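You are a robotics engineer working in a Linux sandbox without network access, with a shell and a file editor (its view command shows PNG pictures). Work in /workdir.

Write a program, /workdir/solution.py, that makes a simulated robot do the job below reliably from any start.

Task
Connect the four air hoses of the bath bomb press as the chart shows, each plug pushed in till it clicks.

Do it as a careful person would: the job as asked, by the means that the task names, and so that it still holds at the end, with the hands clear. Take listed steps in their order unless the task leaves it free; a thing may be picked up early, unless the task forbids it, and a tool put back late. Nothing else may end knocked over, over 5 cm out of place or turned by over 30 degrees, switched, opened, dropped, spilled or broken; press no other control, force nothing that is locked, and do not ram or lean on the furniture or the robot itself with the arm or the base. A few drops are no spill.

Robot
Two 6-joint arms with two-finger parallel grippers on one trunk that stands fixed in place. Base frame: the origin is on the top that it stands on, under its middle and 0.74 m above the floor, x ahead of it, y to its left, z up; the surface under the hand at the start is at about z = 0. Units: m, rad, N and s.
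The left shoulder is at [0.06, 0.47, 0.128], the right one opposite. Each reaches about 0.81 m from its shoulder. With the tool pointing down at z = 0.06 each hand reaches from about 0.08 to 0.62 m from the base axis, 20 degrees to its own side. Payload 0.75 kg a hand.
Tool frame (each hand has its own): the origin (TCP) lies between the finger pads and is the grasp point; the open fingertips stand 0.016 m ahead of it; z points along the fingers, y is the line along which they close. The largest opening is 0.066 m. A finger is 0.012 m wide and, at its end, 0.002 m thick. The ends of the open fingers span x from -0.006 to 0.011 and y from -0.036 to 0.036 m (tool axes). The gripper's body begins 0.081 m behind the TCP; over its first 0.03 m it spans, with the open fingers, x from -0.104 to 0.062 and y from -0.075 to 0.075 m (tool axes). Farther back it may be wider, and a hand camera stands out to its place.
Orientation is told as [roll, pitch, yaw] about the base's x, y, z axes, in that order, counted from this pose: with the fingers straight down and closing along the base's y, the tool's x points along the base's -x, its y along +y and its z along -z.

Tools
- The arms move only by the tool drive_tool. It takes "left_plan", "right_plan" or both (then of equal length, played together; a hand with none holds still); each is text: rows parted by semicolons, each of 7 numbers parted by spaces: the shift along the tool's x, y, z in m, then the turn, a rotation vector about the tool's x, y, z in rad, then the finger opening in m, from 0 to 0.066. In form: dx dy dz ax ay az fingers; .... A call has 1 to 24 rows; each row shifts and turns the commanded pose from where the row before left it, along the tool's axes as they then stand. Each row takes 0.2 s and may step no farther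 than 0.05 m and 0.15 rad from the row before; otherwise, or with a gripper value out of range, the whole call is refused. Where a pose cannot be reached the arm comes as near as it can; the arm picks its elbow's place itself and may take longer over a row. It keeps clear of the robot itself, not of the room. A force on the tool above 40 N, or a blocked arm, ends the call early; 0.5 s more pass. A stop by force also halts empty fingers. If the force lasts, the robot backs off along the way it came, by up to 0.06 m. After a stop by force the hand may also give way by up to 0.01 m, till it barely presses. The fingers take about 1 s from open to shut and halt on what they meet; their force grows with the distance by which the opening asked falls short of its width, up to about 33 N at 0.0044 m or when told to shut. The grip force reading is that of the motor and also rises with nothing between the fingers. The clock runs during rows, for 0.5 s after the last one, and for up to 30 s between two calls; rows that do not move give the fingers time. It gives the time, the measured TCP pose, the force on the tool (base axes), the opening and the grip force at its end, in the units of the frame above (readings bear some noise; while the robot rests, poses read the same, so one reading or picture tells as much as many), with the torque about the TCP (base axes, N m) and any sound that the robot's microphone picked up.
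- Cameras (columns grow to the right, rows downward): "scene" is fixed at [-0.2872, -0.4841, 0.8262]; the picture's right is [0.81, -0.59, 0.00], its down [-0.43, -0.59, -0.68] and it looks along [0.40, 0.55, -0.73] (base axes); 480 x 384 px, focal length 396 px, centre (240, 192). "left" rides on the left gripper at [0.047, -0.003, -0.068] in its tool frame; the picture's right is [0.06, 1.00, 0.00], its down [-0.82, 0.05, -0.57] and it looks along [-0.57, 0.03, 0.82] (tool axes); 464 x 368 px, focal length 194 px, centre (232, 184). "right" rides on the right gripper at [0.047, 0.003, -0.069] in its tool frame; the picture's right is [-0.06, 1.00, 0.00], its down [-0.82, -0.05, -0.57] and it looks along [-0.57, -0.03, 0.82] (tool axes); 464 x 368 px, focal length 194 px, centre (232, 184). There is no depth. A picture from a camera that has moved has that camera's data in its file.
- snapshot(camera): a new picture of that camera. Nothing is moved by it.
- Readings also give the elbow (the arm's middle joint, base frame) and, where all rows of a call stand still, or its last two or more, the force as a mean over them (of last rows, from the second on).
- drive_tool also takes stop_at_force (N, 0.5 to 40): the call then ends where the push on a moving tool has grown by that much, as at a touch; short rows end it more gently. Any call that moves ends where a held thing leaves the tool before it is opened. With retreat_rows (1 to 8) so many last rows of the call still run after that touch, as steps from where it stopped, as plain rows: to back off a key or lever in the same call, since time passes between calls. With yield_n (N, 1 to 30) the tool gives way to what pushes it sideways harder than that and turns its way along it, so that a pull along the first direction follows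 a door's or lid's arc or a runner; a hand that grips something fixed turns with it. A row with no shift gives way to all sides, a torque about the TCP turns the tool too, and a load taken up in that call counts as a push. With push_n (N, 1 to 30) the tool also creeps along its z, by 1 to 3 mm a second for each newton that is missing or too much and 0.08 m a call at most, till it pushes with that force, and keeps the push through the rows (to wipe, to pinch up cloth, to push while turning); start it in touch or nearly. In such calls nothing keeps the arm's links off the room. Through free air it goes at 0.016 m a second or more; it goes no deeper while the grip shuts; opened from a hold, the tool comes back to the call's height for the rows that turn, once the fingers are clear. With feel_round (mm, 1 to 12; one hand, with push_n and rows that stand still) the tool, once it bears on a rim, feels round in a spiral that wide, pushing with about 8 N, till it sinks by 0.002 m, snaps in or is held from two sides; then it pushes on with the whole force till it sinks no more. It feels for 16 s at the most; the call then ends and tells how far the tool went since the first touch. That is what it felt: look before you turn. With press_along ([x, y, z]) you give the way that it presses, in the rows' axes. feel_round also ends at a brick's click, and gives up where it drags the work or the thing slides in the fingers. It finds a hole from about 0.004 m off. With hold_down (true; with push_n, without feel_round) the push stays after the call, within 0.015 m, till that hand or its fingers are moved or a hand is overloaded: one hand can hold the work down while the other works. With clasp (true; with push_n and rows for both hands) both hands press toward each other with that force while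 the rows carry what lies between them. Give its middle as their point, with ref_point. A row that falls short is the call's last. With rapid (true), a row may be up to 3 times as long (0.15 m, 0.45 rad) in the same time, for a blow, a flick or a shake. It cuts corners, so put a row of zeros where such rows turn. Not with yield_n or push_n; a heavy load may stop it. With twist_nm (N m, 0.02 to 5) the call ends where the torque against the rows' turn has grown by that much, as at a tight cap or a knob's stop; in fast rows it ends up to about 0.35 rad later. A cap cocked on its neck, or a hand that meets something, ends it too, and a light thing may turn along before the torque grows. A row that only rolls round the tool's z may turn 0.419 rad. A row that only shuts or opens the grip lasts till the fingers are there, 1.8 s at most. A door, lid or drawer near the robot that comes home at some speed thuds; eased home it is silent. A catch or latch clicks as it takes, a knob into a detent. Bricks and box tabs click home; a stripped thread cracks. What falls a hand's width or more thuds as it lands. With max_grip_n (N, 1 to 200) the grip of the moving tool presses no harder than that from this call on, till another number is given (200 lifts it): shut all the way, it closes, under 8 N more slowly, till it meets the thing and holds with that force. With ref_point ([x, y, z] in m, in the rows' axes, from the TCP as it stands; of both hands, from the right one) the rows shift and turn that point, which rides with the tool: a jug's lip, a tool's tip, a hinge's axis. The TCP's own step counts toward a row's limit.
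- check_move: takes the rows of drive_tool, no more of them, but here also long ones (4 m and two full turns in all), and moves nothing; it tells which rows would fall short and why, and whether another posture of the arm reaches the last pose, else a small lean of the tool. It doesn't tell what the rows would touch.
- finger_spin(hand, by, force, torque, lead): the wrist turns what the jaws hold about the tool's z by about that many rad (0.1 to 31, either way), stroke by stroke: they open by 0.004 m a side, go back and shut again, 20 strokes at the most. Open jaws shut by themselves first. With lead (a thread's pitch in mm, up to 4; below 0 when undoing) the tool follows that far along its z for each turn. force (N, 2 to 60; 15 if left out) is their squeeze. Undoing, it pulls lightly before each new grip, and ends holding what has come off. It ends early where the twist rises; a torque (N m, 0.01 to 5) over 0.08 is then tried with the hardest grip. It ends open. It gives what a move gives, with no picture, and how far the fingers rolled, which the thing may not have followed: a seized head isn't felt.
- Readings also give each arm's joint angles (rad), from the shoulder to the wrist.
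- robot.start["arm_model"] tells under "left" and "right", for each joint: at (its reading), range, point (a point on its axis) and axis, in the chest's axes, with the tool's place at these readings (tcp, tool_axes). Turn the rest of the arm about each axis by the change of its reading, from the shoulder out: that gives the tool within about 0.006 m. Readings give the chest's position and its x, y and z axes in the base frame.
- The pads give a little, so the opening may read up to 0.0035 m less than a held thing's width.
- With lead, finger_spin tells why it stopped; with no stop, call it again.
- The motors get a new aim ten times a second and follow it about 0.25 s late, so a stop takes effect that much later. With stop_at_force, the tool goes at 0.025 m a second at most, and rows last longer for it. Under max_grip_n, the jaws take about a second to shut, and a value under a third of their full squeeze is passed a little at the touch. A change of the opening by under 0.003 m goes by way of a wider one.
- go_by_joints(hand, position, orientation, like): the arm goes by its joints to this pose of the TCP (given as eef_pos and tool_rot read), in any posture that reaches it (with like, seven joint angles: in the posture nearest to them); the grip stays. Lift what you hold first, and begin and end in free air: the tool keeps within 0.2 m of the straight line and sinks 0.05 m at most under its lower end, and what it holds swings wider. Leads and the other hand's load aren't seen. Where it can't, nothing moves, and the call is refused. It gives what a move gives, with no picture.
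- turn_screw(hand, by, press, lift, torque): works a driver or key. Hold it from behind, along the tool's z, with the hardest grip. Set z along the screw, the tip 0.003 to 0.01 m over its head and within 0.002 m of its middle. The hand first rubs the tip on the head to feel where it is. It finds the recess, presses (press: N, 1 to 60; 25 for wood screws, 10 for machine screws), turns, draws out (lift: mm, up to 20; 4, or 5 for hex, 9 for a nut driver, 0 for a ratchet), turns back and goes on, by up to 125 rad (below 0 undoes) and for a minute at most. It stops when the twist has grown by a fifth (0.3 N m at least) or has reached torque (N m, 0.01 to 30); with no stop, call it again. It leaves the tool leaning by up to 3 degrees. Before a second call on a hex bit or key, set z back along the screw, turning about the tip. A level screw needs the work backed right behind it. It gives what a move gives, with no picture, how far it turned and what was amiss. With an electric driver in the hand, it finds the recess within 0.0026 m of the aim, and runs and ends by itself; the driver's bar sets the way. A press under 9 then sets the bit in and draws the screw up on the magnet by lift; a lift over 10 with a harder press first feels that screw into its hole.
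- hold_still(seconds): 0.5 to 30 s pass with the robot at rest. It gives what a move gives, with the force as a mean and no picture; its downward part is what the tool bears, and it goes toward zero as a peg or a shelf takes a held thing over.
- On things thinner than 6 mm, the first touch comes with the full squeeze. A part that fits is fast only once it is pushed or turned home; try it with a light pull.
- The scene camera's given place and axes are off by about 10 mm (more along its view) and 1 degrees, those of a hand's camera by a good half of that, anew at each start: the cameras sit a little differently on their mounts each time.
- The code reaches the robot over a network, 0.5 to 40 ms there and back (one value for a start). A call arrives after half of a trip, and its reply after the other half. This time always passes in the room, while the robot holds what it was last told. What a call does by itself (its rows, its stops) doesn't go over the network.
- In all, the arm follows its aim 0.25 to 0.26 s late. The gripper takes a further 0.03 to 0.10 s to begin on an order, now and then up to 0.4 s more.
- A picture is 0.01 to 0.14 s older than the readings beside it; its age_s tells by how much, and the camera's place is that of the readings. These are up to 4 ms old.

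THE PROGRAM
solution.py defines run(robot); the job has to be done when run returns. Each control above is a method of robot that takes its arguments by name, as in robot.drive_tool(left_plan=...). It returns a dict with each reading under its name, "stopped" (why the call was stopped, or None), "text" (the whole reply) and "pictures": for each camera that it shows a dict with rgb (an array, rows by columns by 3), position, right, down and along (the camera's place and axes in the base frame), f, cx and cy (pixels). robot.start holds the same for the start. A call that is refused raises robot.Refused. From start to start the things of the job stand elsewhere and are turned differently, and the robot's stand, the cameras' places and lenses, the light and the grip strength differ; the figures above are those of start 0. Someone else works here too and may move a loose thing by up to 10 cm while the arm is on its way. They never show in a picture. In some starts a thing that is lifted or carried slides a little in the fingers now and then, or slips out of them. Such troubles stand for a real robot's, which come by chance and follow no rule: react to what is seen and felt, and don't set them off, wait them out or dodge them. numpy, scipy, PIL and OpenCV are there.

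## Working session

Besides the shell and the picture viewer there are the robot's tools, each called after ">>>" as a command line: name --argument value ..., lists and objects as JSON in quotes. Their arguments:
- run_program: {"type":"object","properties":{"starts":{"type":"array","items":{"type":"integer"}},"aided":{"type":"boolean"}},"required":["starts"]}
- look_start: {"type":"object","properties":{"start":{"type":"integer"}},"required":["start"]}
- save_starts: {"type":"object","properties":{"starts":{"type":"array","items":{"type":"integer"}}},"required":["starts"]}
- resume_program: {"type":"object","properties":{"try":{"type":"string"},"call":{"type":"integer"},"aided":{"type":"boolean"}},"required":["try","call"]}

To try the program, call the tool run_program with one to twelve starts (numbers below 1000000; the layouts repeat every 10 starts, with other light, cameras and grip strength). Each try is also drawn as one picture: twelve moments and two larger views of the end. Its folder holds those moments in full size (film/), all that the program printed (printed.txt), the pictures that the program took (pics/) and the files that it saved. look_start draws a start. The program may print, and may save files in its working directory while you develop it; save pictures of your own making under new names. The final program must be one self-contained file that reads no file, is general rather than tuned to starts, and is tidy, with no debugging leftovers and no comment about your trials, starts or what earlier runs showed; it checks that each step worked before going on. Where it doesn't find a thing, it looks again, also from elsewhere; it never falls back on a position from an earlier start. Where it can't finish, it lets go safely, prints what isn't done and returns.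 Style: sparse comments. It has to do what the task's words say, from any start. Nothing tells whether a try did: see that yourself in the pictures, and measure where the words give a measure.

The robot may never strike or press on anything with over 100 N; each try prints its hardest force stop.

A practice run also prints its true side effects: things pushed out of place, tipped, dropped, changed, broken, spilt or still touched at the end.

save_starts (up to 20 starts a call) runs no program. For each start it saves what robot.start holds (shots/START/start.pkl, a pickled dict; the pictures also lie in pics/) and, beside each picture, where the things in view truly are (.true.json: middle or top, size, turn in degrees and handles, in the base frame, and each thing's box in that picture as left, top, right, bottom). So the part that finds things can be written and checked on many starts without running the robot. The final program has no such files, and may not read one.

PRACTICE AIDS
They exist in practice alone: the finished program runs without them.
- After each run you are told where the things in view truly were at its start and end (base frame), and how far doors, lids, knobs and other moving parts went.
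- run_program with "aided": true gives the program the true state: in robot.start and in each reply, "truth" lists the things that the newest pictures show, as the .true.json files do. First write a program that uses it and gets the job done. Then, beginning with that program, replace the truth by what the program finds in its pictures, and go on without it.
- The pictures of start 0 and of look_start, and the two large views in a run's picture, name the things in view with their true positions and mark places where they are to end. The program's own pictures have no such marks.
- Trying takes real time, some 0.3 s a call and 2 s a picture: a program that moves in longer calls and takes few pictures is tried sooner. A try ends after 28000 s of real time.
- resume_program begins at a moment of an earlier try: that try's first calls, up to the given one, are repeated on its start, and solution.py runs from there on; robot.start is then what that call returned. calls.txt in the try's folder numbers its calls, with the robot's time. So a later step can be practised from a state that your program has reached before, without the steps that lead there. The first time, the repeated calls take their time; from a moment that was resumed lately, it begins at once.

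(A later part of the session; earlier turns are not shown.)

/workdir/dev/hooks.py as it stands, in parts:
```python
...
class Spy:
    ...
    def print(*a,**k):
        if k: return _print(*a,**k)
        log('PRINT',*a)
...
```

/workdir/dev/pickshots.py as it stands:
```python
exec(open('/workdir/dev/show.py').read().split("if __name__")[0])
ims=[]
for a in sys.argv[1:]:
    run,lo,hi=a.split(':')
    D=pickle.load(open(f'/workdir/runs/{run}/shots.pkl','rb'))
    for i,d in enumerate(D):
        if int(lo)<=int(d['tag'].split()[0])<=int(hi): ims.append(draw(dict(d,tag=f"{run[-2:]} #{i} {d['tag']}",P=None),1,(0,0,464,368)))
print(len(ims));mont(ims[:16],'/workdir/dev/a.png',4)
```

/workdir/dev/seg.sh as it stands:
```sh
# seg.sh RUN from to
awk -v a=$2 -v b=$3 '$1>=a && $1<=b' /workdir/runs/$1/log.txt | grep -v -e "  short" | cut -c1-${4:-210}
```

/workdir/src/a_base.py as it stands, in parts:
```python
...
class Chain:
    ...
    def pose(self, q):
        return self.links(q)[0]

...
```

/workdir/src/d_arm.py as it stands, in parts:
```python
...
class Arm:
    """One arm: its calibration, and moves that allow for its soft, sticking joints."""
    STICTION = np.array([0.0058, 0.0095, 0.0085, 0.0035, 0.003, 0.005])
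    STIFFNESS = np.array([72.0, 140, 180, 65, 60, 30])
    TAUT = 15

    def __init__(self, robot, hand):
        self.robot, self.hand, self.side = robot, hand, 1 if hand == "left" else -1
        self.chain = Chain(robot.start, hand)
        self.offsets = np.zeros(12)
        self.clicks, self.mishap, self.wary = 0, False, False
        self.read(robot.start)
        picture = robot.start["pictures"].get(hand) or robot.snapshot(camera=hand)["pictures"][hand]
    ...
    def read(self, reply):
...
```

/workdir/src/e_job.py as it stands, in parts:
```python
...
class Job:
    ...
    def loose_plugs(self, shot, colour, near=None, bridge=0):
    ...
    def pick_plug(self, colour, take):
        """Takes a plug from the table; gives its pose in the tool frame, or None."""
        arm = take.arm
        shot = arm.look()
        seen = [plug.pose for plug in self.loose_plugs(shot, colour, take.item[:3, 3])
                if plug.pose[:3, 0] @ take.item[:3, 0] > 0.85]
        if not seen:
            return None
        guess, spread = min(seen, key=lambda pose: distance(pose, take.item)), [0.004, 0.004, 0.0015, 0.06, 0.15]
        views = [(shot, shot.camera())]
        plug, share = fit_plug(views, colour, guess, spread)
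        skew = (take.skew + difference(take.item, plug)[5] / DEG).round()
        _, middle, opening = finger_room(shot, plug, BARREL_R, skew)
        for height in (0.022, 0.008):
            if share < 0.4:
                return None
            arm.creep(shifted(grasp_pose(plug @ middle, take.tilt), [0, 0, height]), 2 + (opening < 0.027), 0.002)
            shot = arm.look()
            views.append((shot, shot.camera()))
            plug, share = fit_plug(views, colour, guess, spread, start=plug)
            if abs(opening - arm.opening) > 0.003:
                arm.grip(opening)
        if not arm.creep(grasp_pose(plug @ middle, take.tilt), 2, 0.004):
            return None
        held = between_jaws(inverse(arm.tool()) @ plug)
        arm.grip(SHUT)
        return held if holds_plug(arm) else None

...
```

```bash
cd /workdir && cat dev/hooks.py | head -80; bash dev/seg.sh 036_start320 53 69 200; echo; bash dev/seg.sh 036_start320 367 380 200; echo; bash dev/seg.sh 036_start320 879 891 200
```

```text
import pickle,traceback,time
LOGF=open('log.txt','w'); SH=[]; DATA=[]; G={'truth':[],'t':0,'n':0}
np.set_printoptions(precision=1,suppress=True,linewidth=200)
def log(*a): print('%d'%G['n'],*a,file=LOGF,flush=True)
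def e6(a,b): return difference(a,b)*[1e3,1e3,1e3,57.3,57.3,57.3]
def pp(p): return None if p is None else '(%.1f %.1f %.1f y%.0f p%.1f)'%(*p[:3,3]*1e3,np.arctan2(p[1,0],p[0,0])/DEG,np.arcsin(p[2,0])/DEG)
def ph(p): return None if p is None else '(x%.1f y%.1f z%.1f tilt%.1f yaw%.1f)'%(*p[:3,3]*1e3,np.arcsin(p[2,0])/DEG,np.arcsin(p[1,0])/DEG)
def tr(c): return [(*[int(round(v*1e3)) for v in t['centre']],int((t['yaw']+270)%360-180),t['tilt']) for t in G['truth'] if t['name']==c+' hose plug']
class Spy:
    def __init__(s,r): s.r=r;s.start=r.start;s.Refused=r.Refused
    def __getattr__(s,n):
        def f(**k):
            r=getattr(s.r,n)(**k);G['n']+=1
            if n=='snapshot' and 'truth' in r: G['truth']=r['truth']
            if r.get('heard'): log('HEARD',r['heard'])
            if r.get('stopped'): log('STOPPED',r['stopped'])
            for h in HANDS:
                if r.get(h+' hand would fall short'): log('  short',h,r[h+' hand would fall short'][-130:])
            return r
        return f
def wrap(cls,name,after=None,before=None):
    f=getattr(cls,name) if cls else globals()[name]
    def g(*a,**k):
        if before: before(*a,**k)
        r=f(*a,**k)
        if after: after(r,*a,**k)
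        return r
    setattr(cls,name,g) if cls else globals().__setitem__(name,g)
def kept(s,arm):
    J=G['job'];SH.append(dict(tag='%d %s'%(G['n'],traceback.extract_stack()[-3].name[:9]),rgb=s.rgb.astype(np.float16),q=s.q,hand=arm.hand,cam=s.camera(),tool=s.tool(),mount=arm.mount,gap=s.gap,P=J.press,focal=s.focal,centre=s.centre,truth=G['truth'],colour=G.get('colour'),seated=set(J.seated)));s.rec=SH[-1];s.idx=len(SH)-1
wrap(Arm,'look',kept)
def fitted(r,views,colour,guess,*a,in_hand=False,**k):
    s=views[-1][0];s.rec['plug']=s.tool()@r[0] if in_hand else r[0];s.rec['guess']=guess;s.rec['in_hand']=in_hand
    if k.get('start') is None or not in_hand: log('  fit #%d'%s.idx,ph(r[0])+' from '+ph(guess)+' '+pp(s.rec['plug']) if in_hand else pp(r[0]),'%.2f'%r[1],tr(colour))
wrap(None,'fit_plug',fitted)
wrap(Job,'__init__',lambda r,s,*a:G.update(job=s))
wrap(Job,'survey',lambda r,s,*a:log('press',pp(s.press),[a.offsets[:6]/DEG for a in s.arms],[a.offsets[6:9]*1e3 for a in s.arms],{c:['%.2f'%x+pp(p) for x,p,_ in v] for c,v in s.lying.items()}))
wrap(Job,'find',lambda r,s,c:log('find #%d'%(len(SH)-1),c,['%.2f'%x+pp(p) for x,p,_ in r],tr(c)),lambda s,c:G.update(colour=c))
wrap(Job,'choose',lambda r,s,*a:log('choose',r and (r[0].arm.hand,pp(r[0].item),r[0].skew,r[1])))
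wrap(Job,'pick',lambda r,s,c,t:log('pick',ph(r),t.arm.gap,t.arm.force),lambda s,c,t:log('take',t.arm.hand,pp(t.item),t.skew,t.tilt,'hose' if t.by_hose else 'plug','%.1f'%t.cost))
def roomed(r,shot,*a):
    if traceback.extract_stack()[-3].name.startswith('pick'): log('  room %.2f'%r[0],r[1][:2,3]*1e3,'%.1f'%(r[2]*1e3))
wrap(None,'finger_room',roomed)
wrap(Job,'set_down',lambda r,s,arm,p:log('set down',pp(p@frame(np.diag([-1,1,-1]))),arm.gap))
wrap(Job,'check_port',lambda r,s,c,k:log('checked',k,k in s.seated),lambda s,c,k:G.update(colour=c))
wrap(Job,'travel',None,lambda s,a,g,h=.1:h>.1 and log('ABOVE high',h))
wrap(Job,'check_press',lambda r,s:log('PRESS AT',pp(s.press)))
wrap(Arm,'pull',lambda r,s:G['pulls'].append(int(round(r))))
_haul=Arm.haul
def haul(s,path):
    G['pulls']=[]
    try: _haul(s,path)
    finally: log('  HAUL' if max(G['pulls'],default=0)>7 else '    guarded','%.4f'%s.gap,*G['pulls'])
Arm.haul=haul
wrap(Job,'draw_into_sight',None,lambda *a:log('DRAW INTO SIGHT'))
wrap(Job,'lay_aside',None,lambda *a:log('LAY ASIDE'))
wrap(Job,'draw_out',lambda r,*a:log('drawn',r),lambda *a:log('DRAW OUT'))
wrap(Job,'pinned',lambda r,s,c,p,ps,tw:log('  pinned',r,len(ps),pp(p.pose)))
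wrap(Job,'tipped_clear',lambda r,s,a,p,h:log('  held',ph(h),'LEANT %.0f'%(np.linalg.norm(difference(r,h)[3:])/DEG) if np.abs(r-h).max()>1e-4 else ''))
def settled(r,shot,paint,guess,aside):
    if aside>.004: log('  hose #%d %.2f'%(shot.idx,r[0]),pp(r[1]))
wrap(None,'settle_on_hose',settled)
wrap(Job,'see_port',lambda r,s,*a:log('  port',None if r is None else r*1e3))
wrap(Job,'insert',lambda r,s,*a:log('insert',r))
def pushing(s,arm,mouth): G['mouth']=mouth;log('  at mouth',e6(arm.tool(),mouth))
wrap(Job,'push_home',lambda r,*a:log('  pushed',r),pushing)
wrap(Arm,'bear',lambda r,s,m,f:log('    bear',e6(s.tool(),G.get('mouth',s.tool())),s.force))
wrap(Arm,'send',lambda r,s,aims,**k:DATA.append((s.hand,traceback.extract_stack()[-3].name,s.aim.copy(),s.q.copy(),s.force)))
wrap(Arm,'creep',lambda r,s,p,*a:log('    creep',e6(s.tool(),p),s.force))
_print=print
_run=run
def run(robot):
    global print
    def print(*a,**k):
        if k: return _print(*a,**k)
        log('PRINT',*a)
    t0=time.process_time()
    try: _run(Spy(robot))
    except Exception: log(traceback.format_exc());_print('CRASH')
53 pick (x-2.6 y-0.0 z16.2 tilt24.2 yaw-0.0) 0.0137 [ 0.5 -1.1  3.1]
54 ABOVE high 0.18
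62   HAUL 0.0137 6 5 5 5 5 4 17
62 PRINT black plug for regulator IN: a hose came taut
67     guarded 0.0137 7 6 4 2 3
68     creep [ 1.3 -1.6 -0.8  0.1 -0.4 -0.1] [-0.5  1.3  2.6]
68 set down (117.8 38.2 20.8 y110 p25.0) 0.0137

367 pick (x3.9 y0.0 z12.0 tilt23.9 yaw-0.0) 0.0137 [  1.6 -14.   -0.2]
372   HAUL 0.0137 5 5 5 20
372 PRINT black plug for compressor OUT: a hose came taut
378   HAUL 0.0137 14 7 15 12 4 3
379     creep [-0.4  1.6 -0.9  0.  -0.2 -0.2] [-0.5 -1.7  3.1]
379 set down (66.8 -119.4 20.8 y-165 p25.0) 0.0137

879 pick (x9.1 y-0.0 z13.7 tilt32.4 yaw0.0) 0.0133 [-0.9 11.   2.9]
883   HAUL 0.0133 5 4 22
883 PRINT yellow plug for regulator OUT: a hose came taut
890     guarded 0.0133 3 4 6 6 4 3 4
891     creep [-0.2  0.6  0.6 -0.4  0.2 -0.2] [ 1.1 -2.9  3.6]
891 set down (176.1 -151.2 20.9 y-25 p32.0) 0.0137
```

```bash
cd /workdir && ls runs/036_start320 runs/036_start320/film; grep -h "HAUL" runs/036_start866/log.txt runs/036_start120566/log.txt | cut -c1-170 | head -70
```

```text
runs/036_start320:
calls.txt
data.pkl
film
film.png
log.txt
pics
printed.txt
shots.pkl
solution.py

runs/036_start320/film:
00_0s.png
01_57s.png
02_134s.png
03_211s.png
04_329s.png
05_626s.png
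06_772s.png
07_1058s.png
08_1301s.png
09_1600s.png
10_2182s.png
11_2415s.png
72   HAUL 0.0138 5 6 5 8 9 8 9 8 8 7 7 7 7 8 8 3 3
120   HAUL 0.0136 5 6 5 7 8 7 7 7 7 8 7 6 6 4 4
170   HAUL 0.0138 4 5 5 11 11 10 9 9 3 3
211   HAUL 0.0138 5 5 5 9 9 8 9 8 8 8 4 3
265   HAUL 0.0023 5 5 4 11 10 10 9 6 7 7 8 6
321   HAUL 0.0138 6 6 5 5 4 2 5 7 8 7 6 7 4 3
360   HAUL 0.0136 5 5 6 20
366   HAUL 0.0136 9 8 15 14 10 5
512   HAUL 0.0138 5 6 6 6 8 7 8 7 8 8 8 7 7 8 8 8 10 10 10 10 13 13 4 3
579   HAUL 0.0138 6 5 5 4 5 6 4 6 6 5 6 4 3 3 6 7 6 6 6 7 6 7 7 8 7 7 8 7 3 2
651   HAUL 0.0138 5 5 5 6 6 7 5 7 8 5 6 6 7 7 7 7 7 7 7 8 7 7 7 6 7 7 8 7 9 8 8 9 9 10 10 3 2
72   HAUL 0.0137 5 5 5 9 9 8 8 8 6 7 7 7 8 7 7 4 4
119   HAUL 0.0137 5 6 5 7 8 7 7 7 7 7 7 5 6 3 4
164   HAUL 0.0137 5 5 6 12 11 10 10 8 4 4
204   HAUL 0.0137 6 5 6 9 9 9 9 5 8 3 4
260   HAUL 0.0014 5 4 5 11 9 10 9 8 7 7 7 6 6
358   HAUL 0.0137 8 5 5 17
364   HAUL 0.0137 6 6 5 9 3 4
434   HAUL 0.0018 5 5 4 8 9 7 6 7
477   HAUL 0.0299 6 5 7 8 3 3 3 2 3 4 4 4 3 4 6 6 3
505   HAUL 0.0137 6 6 5 7 7 6 7 7 7 8 9 9 9 9 11 10 11 13 14 3 4
551   HAUL 0.0655 6 7 7 7 7 8
556   HAUL 0.0655 8 8 8
568   HAUL 0.0655 9 7 8 7 6
608   HAUL 0.0018 5 5 4 8 6 7 7 5 7 7 5 6
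684   HAUL 0.0137 6 6 6 7 6 6 6 5 6 6 6 7 6 7 9 3 4
745   HAUL 0.0659 4 6 6 6 5 6 6 7 8
750   HAUL 0.0659 8 7 8
767   HAUL 0.0299 7 6 8 7 7 6 5 2 3 3 3 3 4 3
791   HAUL 0.0137 5 5 5 6 7 7 8 8 9 9 9 9 11 12 3 4
```

```bash
cd /workdir && sed -n 80,120p dev/hooks.py; cat > dev/haul.py <<'E'
import pickle,sys,numpy as np
np.set_printoptions(precision=1,suppress=True,linewidth=200)
D=pickle.load(open('runs/%s/data.pkl'%sys.argv[1],'rb'))
print(type(D),len(D))
prev=None
idx=[i for i,d in enumerate(D) if d[1]=='haul' or d[1]=='g']
import collections
print(collections.Counter(d[1] for d in D))
E
python3 dev/haul.py 036_start320; sed -n 55,66p runs/036_start320/calls.txt | cut -c1-400;  sed -n 368,376p runs/036_start320/calls.txt | cut -c1-400
```

```text
    except Exception: log(traceback.format_exc());_print('CRASH')
    finally:
        pickle.dump(SH,open('shots.pkl','wb'));pickle.dump(DATA,open('data.pkl','wb'));_print('seated',len(G['job'].seated),'cpu %.0f'%(time.process_time()-t0))
<class 'list'> 1273
Counter({'follow': 522, 'haul': 497, 'creep': 136, 'bear': 57, 'grip': 47, 'push_home': 14})
55 70.2 s drive_tool
56 71.9 s drive_tool
57 73.7 s drive_tool
58 75.5 s drive_tool
59 77.2 s drive_tool
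60 79.0 s drive_tool
61 79.9 s drive_tool
62 81.2 s drive_tool
63 82.4 s drive_tool
64 83.8 s drive_tool
65 85.3 s drive_tool
66 86.9 s drive_tool
368 462.6 s drive_tool
369 464.3 s drive_tool
370 466.1 s drive_tool
371 467.8 s drive_tool
372 469.1 s drive_tool
373 471.1 s drive_tool
374 472.8 s drive_tool
375 473.7 s drive_tool
376 475.2 s drive_tool
```

```bash
cd /workdir && cat > dev/haul.py <<'E'
import pickle,sys,numpy as np
np.set_printoptions(precision=1,suppress=True,linewidth=200)
D=pickle.load(open('runs/%s/data.pkl'%sys.argv[1],'rb'))
# find retraces: haul send with few previous; print windows round large forces
shown=0
for i,d in enumerate(D):
    if d[1]=='haul' and np.linalg.norm(d[4])>float(sys.argv[2]):
        print('---',i)
        for e,p in zip(D[i-3:i+3],D[i-4:i+2]):
            print(e[0],e[1],'dq',(e[3]-p[3])*1e3,'lag',(e[2]-e[3])*1e3,'F',e[4])
        shown+=1
        if shown>=int(sys.argv[3]): break
E
python3 dev/haul.py 036_start320 16 8
```

```text
--- 31
left haul dq [ -0.3 -21.8 -52.9   1.9  74.5   6.7] lag [ -0.3 -21.2   2.2   2.1  -0.3   2.4] F [ 0.6  0.1 -5.3]
left haul dq [ -0.2  -6.4 -78.    3.2  81.9  10.1] lag [ -0.1 -21.1   2.9   1.8   1.    0.3] F [ 0.8 -1.5 -4.8]
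left haul dq [  0.    0.  -97.6   5.4  90.4   8.4] lag [ -0.1 -16.5   4.1   0.6   1.9   1.4] F [ 0.7  1.6 -4.4]
left haul dq [-20.  -20.2  33.6  37.5 -26.   97.7] lag [ -3.  -22.5  16.    4.7  -2.5   7.4] F [  3.9 -16.9   3. ]
left haul dq [  17.8   -1.5  139.8  -43.6 -151.2 -110.1] lag [ 2.1  6.8  4.3 -0.3  4.6 -3.7] F [ 0.  -2.7  2.1]
left haul dq [  0.4   1.1  48.8  -1.4 -46.7  -9.1] lag [-0.9 -2.1  7.3 -2.   2.6 -8.2] F [ 2.3 -7.6  1.5]
--- 235
left haul dq [ -1.1  -6.3 -35.6  -5.8  61.   21.7] lag [  1.1 -17.3  -7.7   0.1  -0.4   7.5] F [-0.9  3.4 -4.7]
left haul dq [  0.4  -6.1 -58.1  -6.4  67.   29.5] lag [  0.7 -25.2 -10.9   2.1   0.8  10.1] F [ 0.2 -2.1 -4.9]
left haul dq [  0.1 -11.  -68.1  -2.2  70.8  35.4] lag [  0.6 -14.9 -29.3   2.1   9.2  11.4] F [ 1.8 -3.  -3.9]
left haul dq [-31.  -79.5 132.8  -0.2 -44.1 -55.1] lag [ -6.6 -28.3  12.8   5.7  -5.2  -2.8] F [  3.1 -20.2   1. ]
left haul dq [ 32.4  70.5 -15.8   2.7 -92.7  -2.2] lag [-0.8  8.8  1.5  6.1 -1.5 -0.1] F [ 1.  -1.2  2.9]
left haul dq [  0.2  -0.6 -52.5  -6.2  60.5  26. ] lag [ -0.2 -11.   -4.9   2.3   2.3   3. ] F [  2.5 -14.1   0.2]
--- 571
left grip dq [-0.5  3.1  2.4  0.4  3.5 -1.2] lag [-3.1 13.   4.2  1.6 -2.9  4.7] F [-0.9 11.   2.9]
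left haul dq [  0.4 -10.7 -21.3  11.1  52.6 -30.2] lag [ -0.4 -13.6 -19.5   1.5   3.7  -5. ] F [-0.2 -1.6 -5.1]
left haul dq [  0.   -4.3 -87.6  14.   80.1 -47.2] lag [ -0.5 -23.5   8.   -0.9 -11.8   3.7] F [ 0.2  1.1 -4.1]
left haul dq [  0.   -2.4 -92.5   9.5  70.3 -43.2] lag [ -0.5 -20.9  12.8  -0.2  -5.7   3.3] F [  1.8 -22.7   1.1]
left haul dq [  -0.2   -1.2  201.6  -29.8 -204.1  110.2] lag [-0.3 18.6 -0.1 -4.9  1.1 10.5] F [-0.6 -3.9  2.6]
left haul dq [  0.2  -1.2 -38.8   9.9  52.7 -30.2] lag [ -0.2 -17.6  -0.2   1.4  -2.7  -0.9] F [-0.2  1.2 -3.7]
--- 612
left haul dq [ -0.3  -7.1 -23.    9.7  58.7 -12.8] lag [  0.3 -20.8 -12.    1.1   2.2  -6.2] F [-0.1 -0.4 -4.7]
left haul dq [ -0.2 -21.9 -42.9  11.5  64.1 -20.9] lag [  0.5 -20.  -16.3  -0.6   4.5  -4.3] F [-0.4 -0.6 -5.7]
left haul dq [  0.3 -16.5 -57.7   6.7  73.5 -13. ] lag [  0.2 -16.6 -20.4   1.5   3.9 -10.5] F [-0.6 -0.5 -5.6]
left haul dq [   5.3 -107.   174.1  -54.3  -56.4  133.5] lag [  0.  -16.1   0.5  -1.3   0.    2.8] F [  3.  -17.2  -0.5]
left haul dq [   0.5  114.5  -87.7   39.9  -80.8 -106.7] lag [-5.6 10.   2.3 -2.8  1.8  0.9] F [ 0.  -2.   4.8]
left haul dq [ -0.6  -1.4 -28.8   3.   48.   -1.1] lag [  0.6 -16.  -13.4   5.6   9.9 -15.4] F [  1.3 -14.3  -2.1]
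--- 651
left haul dq [ -0.3  -8.6 -25.6  11.5  63.1 -17. ] lag [  0.3 -20.9  -9.3   0.5  -1.1  -3.9] F [-0.1  0.2 -4.9]
left haul dq [  0.  -22.2 -42.8   9.7  65.7 -19. ] lag [  0.3 -21.1 -14.2   1.6   0.9  -5.9] F [ 0.8 -1.  -5.8]
left haul dq [  0.2  -0.9 -86.7  10.9  82.1 -23.8] lag [  0.1 -34.2   9.7   0.3  -6.8  -3.3] F [ 0.2  1.5 -4.8]
left haul dq [   0.3 -114.5  192.1  -47.9  -59.4  127.2] lag [  3.6 -22.5   5.1  -3.8  -1.6   9.4] F [  3.1 -16.9  -0.1]
left haul dq [  0.4 109.  -76.9  25.2 -88.7 -89.4] lag [-0.5  7.7  4.9  2.6 -0.9  1.1] F [ 0. -3.  3.]
left haul dq [ -0.5  -0.1 -29.6  10.2  54.4 -23.2] lag [  0.5 -18.6 -13.6  -0.4   5.5   4.4] F [-1.1 -0.5 -4.3]
```

```bash
cd /workdir && bash dev/seg.sh 036_start320 521 572 170 | grep -v creep | head -40; python3 dev/pickshots.py 036_start320:500:612
```

```text
521 find #89 black ['0.86(210.0 -120.0 7.4 y-45 p0.0)'] []
529   HAUL 0.0661 6 7 6 7 8 8 8
530   pinned None 4 (210.0 -120.0 7.4 y-45 p0.0)
542   HAUL 0.0661 7 7 10 8 7 8 6 5 6 6 6 5
544 choose ('left', '(210.0 -120.0 7.4 y-45 p0.0)', 0, 0)
544 take left (210.0 -120.0 7.4 y-45 p0.0) 0 25 plug 1.8
546 pick None 0.0296 [ 1.1 -1.5  3.3]
563 find #96 black ['0.95(210.0 -120.0 7.4 y-45 p0.0)'] []
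566   pinned None 0 (210.0 -120.0 7.4 y-45 p0.0)
569 choose ('left', '(210.0 -120.0 7.4 y-45 p0.0)', 10, 0)
569 take left (210.0 -120.0 7.4 y-45 p0.0) 10 25 plug 1.9
571 pick None 0.0296 [ 1.2 -1.6  3.3]
22
```

View /workdir/dev/a.png

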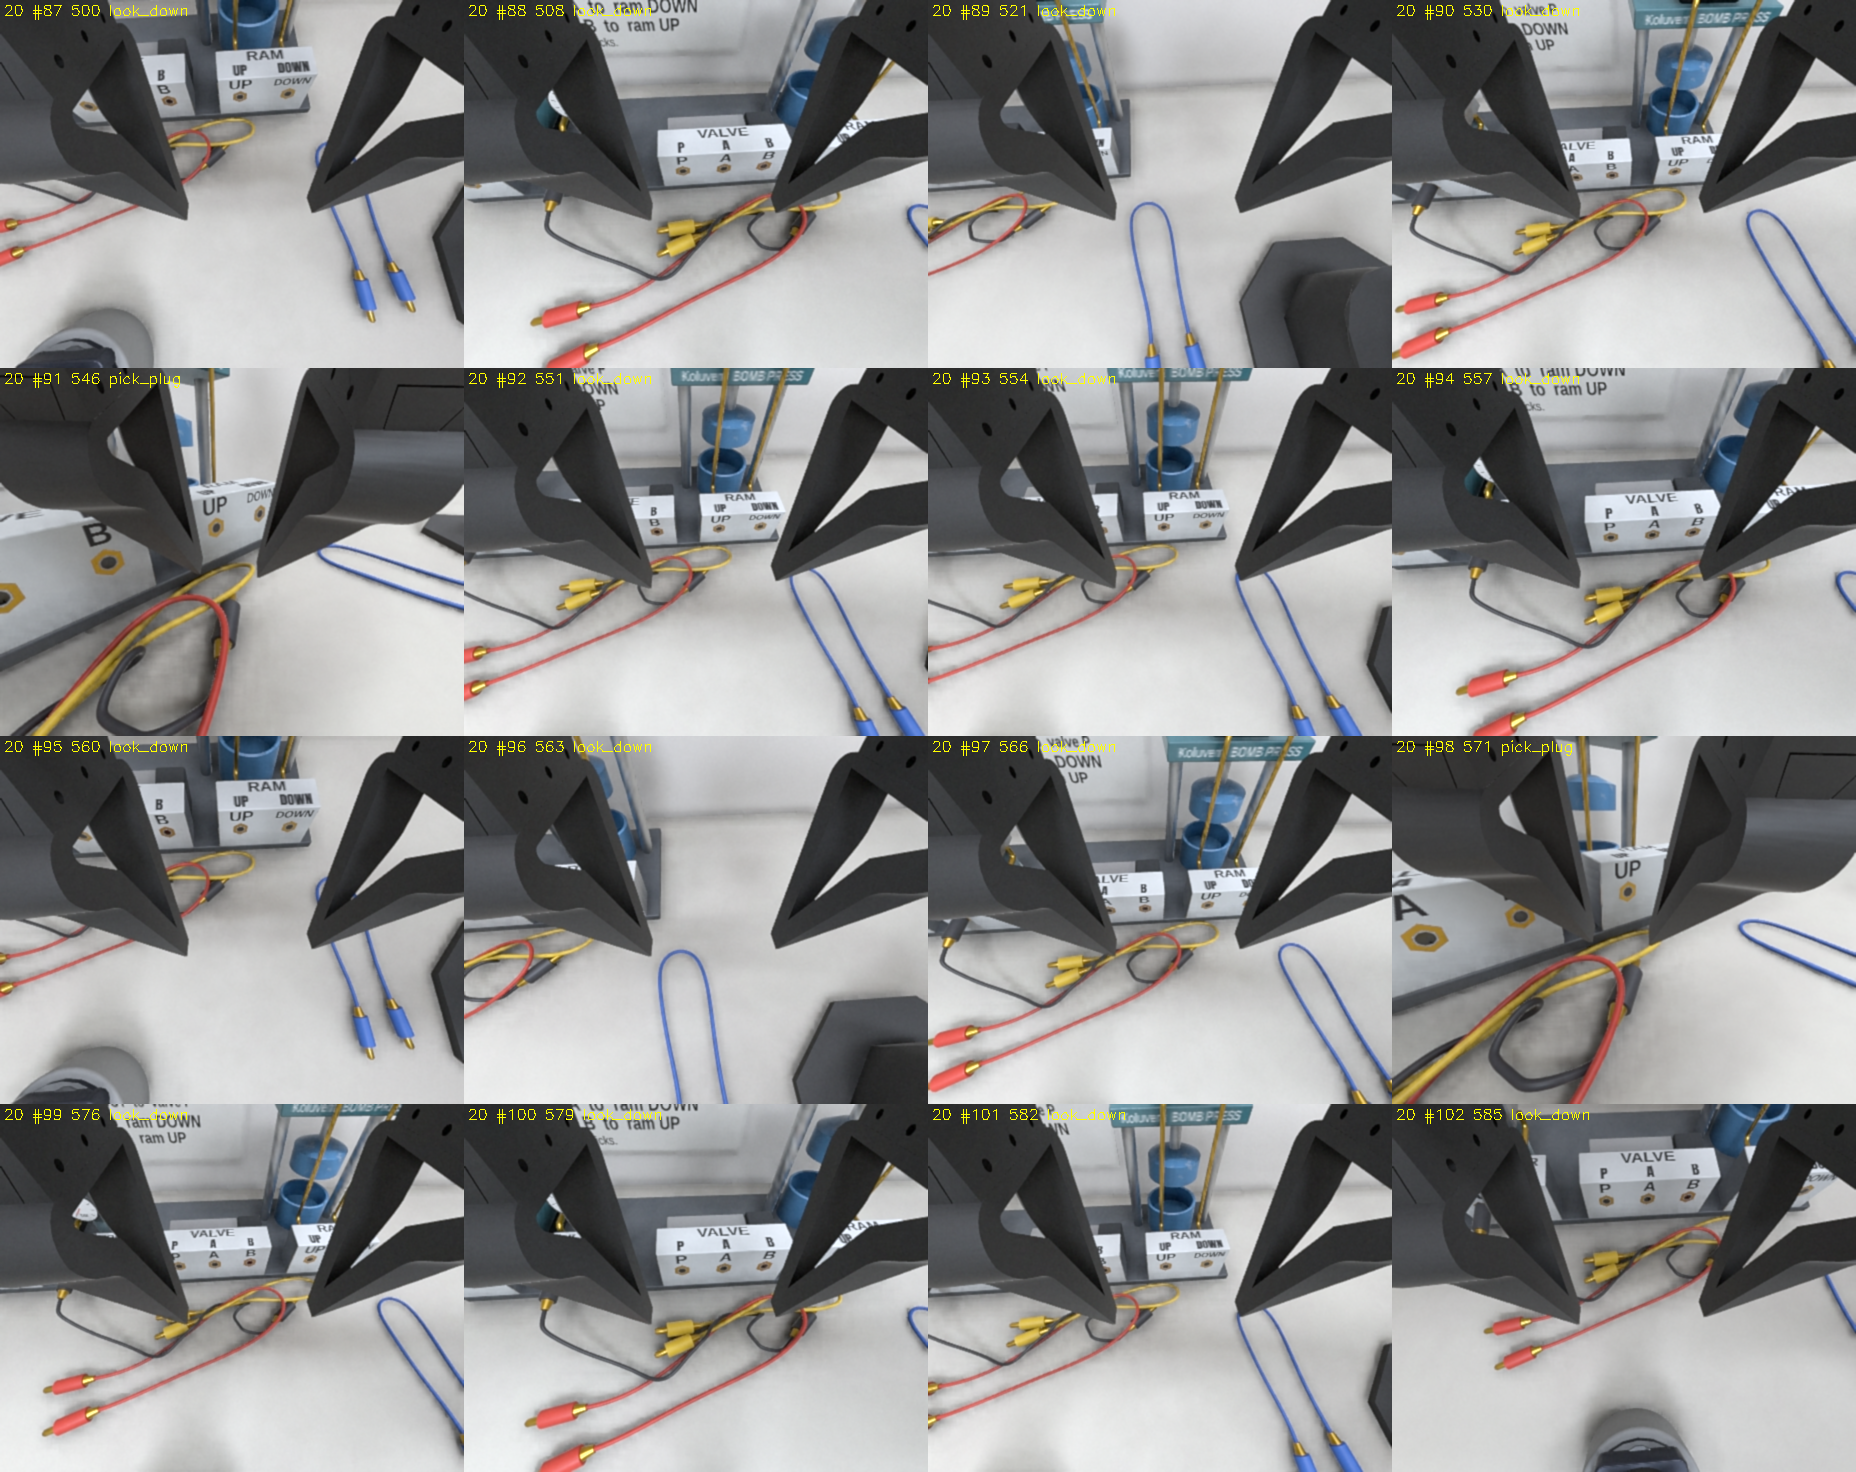

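```bash
cd /workdir && sed -i "s/s.aim.copy(),s.q.copy(),s.force)))/s.aim.copy(),s.q.copy(),s.force,s.torque,s.chain.jacobian(s.q)[1],G['n'])))/" dev/hooks.py && sed -i 's/    TAUT = 15/    TAUT = 30/' src/d_arm.py && python3 - <<'E'
import re
p='/workdir/src/e_job.py'
s=open(p).read()
old='''        seen = [plug.pose for plug in self.loose_plugs(shot, colour, take.item[:3, 3])
                if plug.pose[:3, 0] @ take.item[:3, 0] > 0.85]
        if not seen:
            return None
'''
new='''        for bridge in (0, 10):
            seen = [plug.pose for plug in self.loose_plugs(shot, colour, take.item[:3, 3], bridge)
                    if plug.pose[:3, 0] @ take.item[:3, 0] > 0.85]
            if seen:
                break
        else:
            return None
'''
assert old in s
open(p,'w').write(s.replace(old,new))
E
bash dev/mk.sh; cat src/c_plug.py
```

```text
def plug_radius(x):
    nose = np.sqrt(np.maximum(NIPPLE_R ** 2 - np.maximum(x - TIP + NIPPLE_R, 0) ** 2, 0))
    cone = np.interp(x, [TAIL, -BARREL_END], [TAIL_R, CONE_R], left=0)
    return np.where(x > BARREL_END, nose, np.where(x < -BARREL_END, cone, BARREL_R))


def plug_outline(eye):
    """The plug's outline from an eye in its frame: points, ways, outsides, brass, barrel behind."""
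    rows, axis = [], np.array([1.0, 0, 0])
    bearing, away = np.arctan2(eye[2], eye[1]), np.hypot(eye[1], eye[2])

    def spoke(angle):
        return np.array([0, np.cos(bearing + angle), np.sin(bearing + angle)])

    for x0, x1, r0, r1, count, brass in ((-0.012, 0.012, BARREL_R, BARREL_R, 9, 0),
                                         (0.016, TIP - NIPPLE_R, NIPPLE_R, NIPPLE_R, 4, 1),
                                         (TAIL, -BARREL_END, TAIL_R, CONE_R, 5, 1)):
        slope = (r1 - r0) / (x1 - x0)
        angle = np.arccos(np.clip((r0 + slope * (eye[0] - x0)) / away, -1, 1))
        for side, x in itertools.product((1, -1), np.linspace(x0 + 0.001, x1 - 0.001, count)):
            out = spoke(side * angle)
            rows.append([*(x * axis + (r0 + slope * (x - x0)) * out), *(axis + slope * out), *out, brass])
    for end, angle in itertools.product((1, -1), np.arange(-75, 76, 12.5) * DEG):
        angle += np.pi * (end * eye[0] > BARREL_END)
        rows.append([*(end * BARREL_END * axis + BARREL_R * spoke(angle)), *spoke(angle + np.pi / 2),
                     *(end * axis + spoke(angle)), 0])
    ball = (TIP - NIPPLE_R) * axis
    ahead = unit(np.cross(eye - ball, spoke(np.pi / 2)))
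    for angle in np.arange(-60, 61, 20) * DEG:
        out = np.cos(angle) * ahead + np.sin(angle) * spoke(np.pi / 2)
        rows.append([*(ball + NIPPLE_R * out), *np.cross(out, unit(eye - ball)), *out, 1])
    rows = np.array(rows)
    points, along, outward, brass = rows[:, :3], rows[:, 3:6], rows[:, 6:9], rows[:, 9] > 0
    sight = unit(eye - points)
    normal = unit(np.cross(sight, along))
    normal *= np.sign((normal * outward).sum(1))[:, None]
    reach = np.arange(-0.04, 0.04, 0.0005)

    def meets(aside):
        ray = (points + aside * normal)[:, None] + sight[:, None] * reach[:, None]
        return np.hypot(ray[..., 1], ray[..., 2]) < plug_radius(ray[..., 0])

    outer, inner = meets(0.0007), meets(-0.0007)
    covered = np.where(brass, (outer | inner)[:, reach > 0.005].any(1), outer.any(1))
    keep = ~covered & ~(brass & outer[:, reach >= 0].any(1))
    return points[keep], along[keep], normal[keep], brass[keep], outer.any(1)[keep]


def paint_strength(shot, colour):
    """An image that is high on this colour and rises linearly across its edges."""
    red, green, blue = shot.rgb.transpose(2, 0, 1)
    return {"red": red - green, "blue": blue - red, "yellow": green - blue, "brass": green - blue,
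            "black": 0.7 * (1 - shot.rgb.max(2))}[colour]


def paint_share(shot, colour):
    """For each pixel, from 0 to 1, how much it looks like this colour."""
    red, green, blue = shot.rgb.transpose(2, 0, 1)
    top = shot.rgb.max(2)

    def above(value, low, high):
        return np.clip((value - low) / (high - low), 0, 1)

    if colour == "black":
        return above(-top, -0.72, -0.5) * above(-(top - shot.rgb.min(2)) / (top + 0.1), -0.4, -0.25)
    strength = {"red": red - 1.15 * green, "blue": blue - np.maximum(red, 0.9 * green)}.get(colour, green - blue)
    return above(strength / (top + 0.1), 0.1, 0.28)


def clutter(shot):
    """For each pixel, from 0 to 1, how much it looks like a hose or a plug rather than bare table."""
    dark = np.clip((0.6 - shot.rgb.max(2)) / 0.12, 0, 1)
    return np.max([dark] + [paint_share(shot, colour) for colour in ("red", "blue", "yellow")], axis=0)


def plug_likeness(shot, colour, middles, axes, shares):
    """How well plugs with these middles and axes match the picture, about 1 at best."""
    camera = shot.camera()
    sight = unit(camera[:3, 3] - middles)
    across = unit(np.cross(axes, sight))
    lean = (axes * sight).sum(1)
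    stretch = np.minimum(BARREL_R * np.abs(lean) / np.sqrt(1.01 - lean ** 2), 0.0095)
    paint, brass = shares

    def look(image, spots, unseen):
        spots = np.array(spots)
        along = spots[:, 0] + stretch[:, None] * spots[:, 2] * (spots[:, 0] * lean[:, None] < 0)
        px = shot.project(camera, middles[:, None] + along[..., None] * axes[:, None] + spots[:, 1:2] * across[:, None])
        return np.where(shot.shows(px), sample(image, px), unseen)

    barrel = look(paint, [(x, y, 0) for x in (-0.0095, -0.004, 0.004, 0.0095) for y in (-0.005, 0, 0.005)], 0.3).mean(1)
    flanks = look(paint, [(x, y, 0) for y in (-0.0105, 0.0105) for x in (-0.01, 0, 0.01)], 0.5)
    beside = flanks.reshape(-1, 2, 3).mean(2)
    shoulders = look(paint, [(x, y, np.sign(x) * 0.6) for x in (-0.0185, 0.018) for y in (-0.0068, 0.0068)], 0.5)
    nipple = look(brass, [(0.0175, 0, 0.8), (0.0215, 0, 0.3)], 0.2).mean(1)
    cone = look(brass, [(-0.017, 0, -0.7), (-0.0205, 0, -0.3)], 0.2).mean(1)
    hose = look(paint, [(x, y, 0) for x in (-0.03, -0.034, -0.038) for y in (-0.002, 0, 0.002)], 0.5)
    beyond = look(paint, [(x, y, 0) for x in (0.032, 0.036, 0.04) for y in (-0.002, 0, 0.002)], 0.3)
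    lead = hose.reshape(-1, 3, 3).max(2).mean(1) - beyond.reshape(-1, 3, 3).max(2).mean(1)
    return barrel * (0.55 + 0.2 * lead + 0.25 * np.minimum(nipple, cone) - 0.35 * beside.min(1)
                     - 0.1 * beside.max(1) - 0.25 * shoulders.mean(1) + 0.2 * (nipple + cone - 2))


def spot_plugs(shot, colour, where, bridge=0):
    """Lying plugs whose middles pass where(), best first: (score, pose); a hose bridge px wide may cross them."""
    paint, brass, camera = paint_share(shot, colour), paint_share(shot, "brass"), shot.camera()
    closed = cv2.morphologyEx(paint, cv2.MORPH_CLOSE, cv2.getStructuringElement(cv2.MORPH_ELLIPSE, (bridge + 1,) * 2))
    shares = np.maximum(paint, np.minimum(closed, shot.clutter)), brass
    rows, columns = np.nonzero((shares[0] > 0.5) & (shot.hidden == 0))
    rays = shot.rays(camera, np.c_[columns, rows])
    rays = rays[rays[:, 2] < -0.2]
    middles = camera[:3, 3] + rays * (BARREL_R - camera[2, 3]) / rays[:, 2:]
    middles = np.unique(np.round(middles[:, :2] / 0.0015), axis=0) * 0.0015
    middles = np.c_[middles, np.full(len(middles), BARREL_R)]
    middles = middles[where(middles) & (np.linalg.norm(middles - camera[:3, 3], axis=1) < 0.4)]
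    ring = np.array([[np.cos(a), np.sin(a), 0] for a in np.arange(8) * np.pi / 4])
    solid = sample(shares[0], shot.project(camera, middles[:, None] + 0.0045 * ring)).mean(1) > 0.8
    near_brass = sample(brass, shot.project(camera, middles[:, None] + 0.02 * unit(
        np.vstack([ring + k * np.roll(ring, 1, axis=0) for k in (0, 0.35, 1, 2.9)])))).max(1, initial=0) > 0.4
    middles = middles[solid & near_brass]
    axes = np.array([[np.cos(a), np.sin(a), 0] for a in np.arange(0, 360, 7.5) * DEG])
    if not len(middles):
        return []
    scores = np.array([plug_likeness(shot, colour, middles, np.tile(a, (len(middles), 1)), shares) for a in axes])
    found = []
    while scores.max() > 0.4:
        a, m = np.unravel_index(scores.argmax(), scores.shape)
        found.append((scores[a, m], axis_frame(middles[m], axes[a])))
        local = place(inverse(found[-1][1]), middles)
        scores[:, (np.abs(local[:, 0]) < 0.026) & (np.abs(local[:, 1]) < 0.012)] = 0
    return found


def fit_plug(views, colour, guess, spread, reaches=(5, 3, 2), start=None, in_hand=False):
    """Fits a plug's outline in views of (shot, camera); gives its pose and the share of the outline seen."""
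    def posed(v):
        return guess @ nudge(np.r_[v[:3], 0, v[3:]])

    x = np.zeros(5)
    if start is not None:
        local = inverse(guess) @ start
        x = np.r_[local[:3, 3], -np.arcsin(local[2, 0]), np.arctan2(local[1, 0], local[0, 0])]
    images = [(-paint_strength(s, colour), -paint_strength(s, "brass")) for s, _ in views]
    for reach in reaches:
        data, expected = [], 0
        for (shot, camera), pair in zip(views, images):
            local = inverse(posed(x)) @ camera
            points, along, outward, brass, backed = plug_outline(local[:3, 3])
            px, normals = shot.normals(local, points, along, outward)
            for image, part in zip(pair, (~brass, brass & ~(backed & (colour == "yellow")))):
                free = in_hand and (colour != "black" or image is pair[1])
                found, seen = shot.find_edges(image, px[part], normals[part], reach, 0.06, free)
                data.append((shot, camera, points[part][found], seen[found], normals[part][found]))
                expected += shot.shows(px[part] + 2 * normals[part], free).sum()

        def misses(v):
            back = inverse(posed(v))
            return np.concatenate([((s.project(back @ c, p) - u) * n).sum(1) for s, c, p, u, n in data]) / 0.7

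        x = robust_fit(misses, x, spread, steps=3, scale=reach / 2)
    return posed(x), (np.abs(misses(x)) < 1.5).sum() / max(expected, 25)


def settle_on_hose(shot, paint, guess, aside):
    """The piece of lying hose that is at most this far beside the guess."""
    line = np.array(list(itertools.product(np.linspace(-0.012, 0.012, 9), (-0.0015, 0, 0.0015), [0])))
    moves = np.array(list(itertools.product(np.arange(-aside, aside + 1e-6, 0.00075), np.arange(-20, 21, 4))))
    pieces = [swung(guess @ frame(at=[0, y, 0]), angle) for y, angle in moves]
    scores = shot.values(paint, np.array([place(piece, line) for piece in pieces]), 0.3).mean(1)
    best = (scores - 0.05 * ((moves / [aside, 20]) ** 2).sum(1)).argmax()
    return Sighting(scores[best], pieces[best], shot)


def trace_hose(shots, colour, plug, count=23):
    """Sightings of the hose behind a lying plug, a centimetre apart, each facing the plug."""
    paints, pieces, lost = [paint_share(shot, colour) for shot in shots], [], 0
    piece = axis_frame([*place(plug, [TAIL, 0, 0])[:2], HOSE_R], plug[:3, 0] * [1, 1, 0])
    while len(pieces) < count and lost < 3:
        seen = max((settle_on_hose(shot, paint, piece @ frame(at=[-0.01, 0, 0]), 0.003)
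                    for shot, paint in zip(shots, paints)), key=lambda sighting: sighting.score)
        piece, lost = seen.pose, 0 if seen.score > 0.5 else lost + 1
        pieces.append(seen)
    return pieces[:len(pieces) - lost]


def right_way_round(plug, colour):
    """A doubtful sighting of a plug, turned round if the hose leaves it at the other end."""
    if plug.score > SURE:
        return plug
    turned = plug._replace(pose=swung(plug.pose, 180))
    behind, ahead = (len(trace_hose([plug.shot], colour, way.pose)) for way in (plug, turned))
    return turned if ahead > 2 * behind + 2 else plug


def hose_mask(shot, colour):
    """An image that is 1 on long things of this colour."""
    paint = (paint_share(shot, colour) > 0.6) & (shot.clutter > 0.6) & (shot.hidden == 0)
    _, labels, stats, _ = cv2.connectedComponentsWithStats(paint.astype(np.uint8))
    return (paint & (stats[:, 2:4].max(1) > 60)[labels]).astype(np.float32)


def lain_on(shot, item, top, colours):
    """Whether a hose of one of these colours hides some of these points on the top of a lying thing."""
    return any(shot.values(shot.hoses[colour], place(item, top), 0).max() > 0.7 for colour in colours)


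def finger_room(shot, item, radius, skew):
    """Where fingers turned by skew can come down round a lying thing: (cost, middle in its frame, opening)."""
    least = (radius + 0.007 * abs(np.sin(skew * DEG))) / abs(np.cos(skew * DEG))
    out = np.arange(0.002, 0.0096, 0.0005)
    strip = np.array([[[x, least + y, 0] for x in np.linspace(-0.006, 0.006, 7)] for y in out])
    eye = place(inverse(item), shot.camera()[:3, 3])
    own = (radius + 1.6 * np.linalg.norm(eye) / shot.focal) * np.hypot(*eye[1:]) / eye[2]
    choices = []
    for slide in (0, -0.003, 0.003, -0.006):
        jaws, sides = swung(frame(at=[slide, 0, 0]), skew), []
        for side in (1, -1):
            spots = place(jaws, strip * [1, side, 1])
            met = (shot.values(shot.clutter, place(item, spots), 0.15) * (np.abs(spots[..., 1]) > own)).mean(1)
            sides.append(min((met[out < margin + 0.0026].max() + risk, least + margin)
                             for margin, risk in ((0.007, 0), (0.0045, 0.06), (0.002, 0.2))))
        (cost_left, left), (cost_right, right) = sides
        choices.append((cost_left ** 2 + cost_right ** 2 + 15 * abs(slide),
                        jaws @ frame(at=[0, (left - right) / 2, 0]), left + right))
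    return min(choices, key=lambda choice: choice[0])
```

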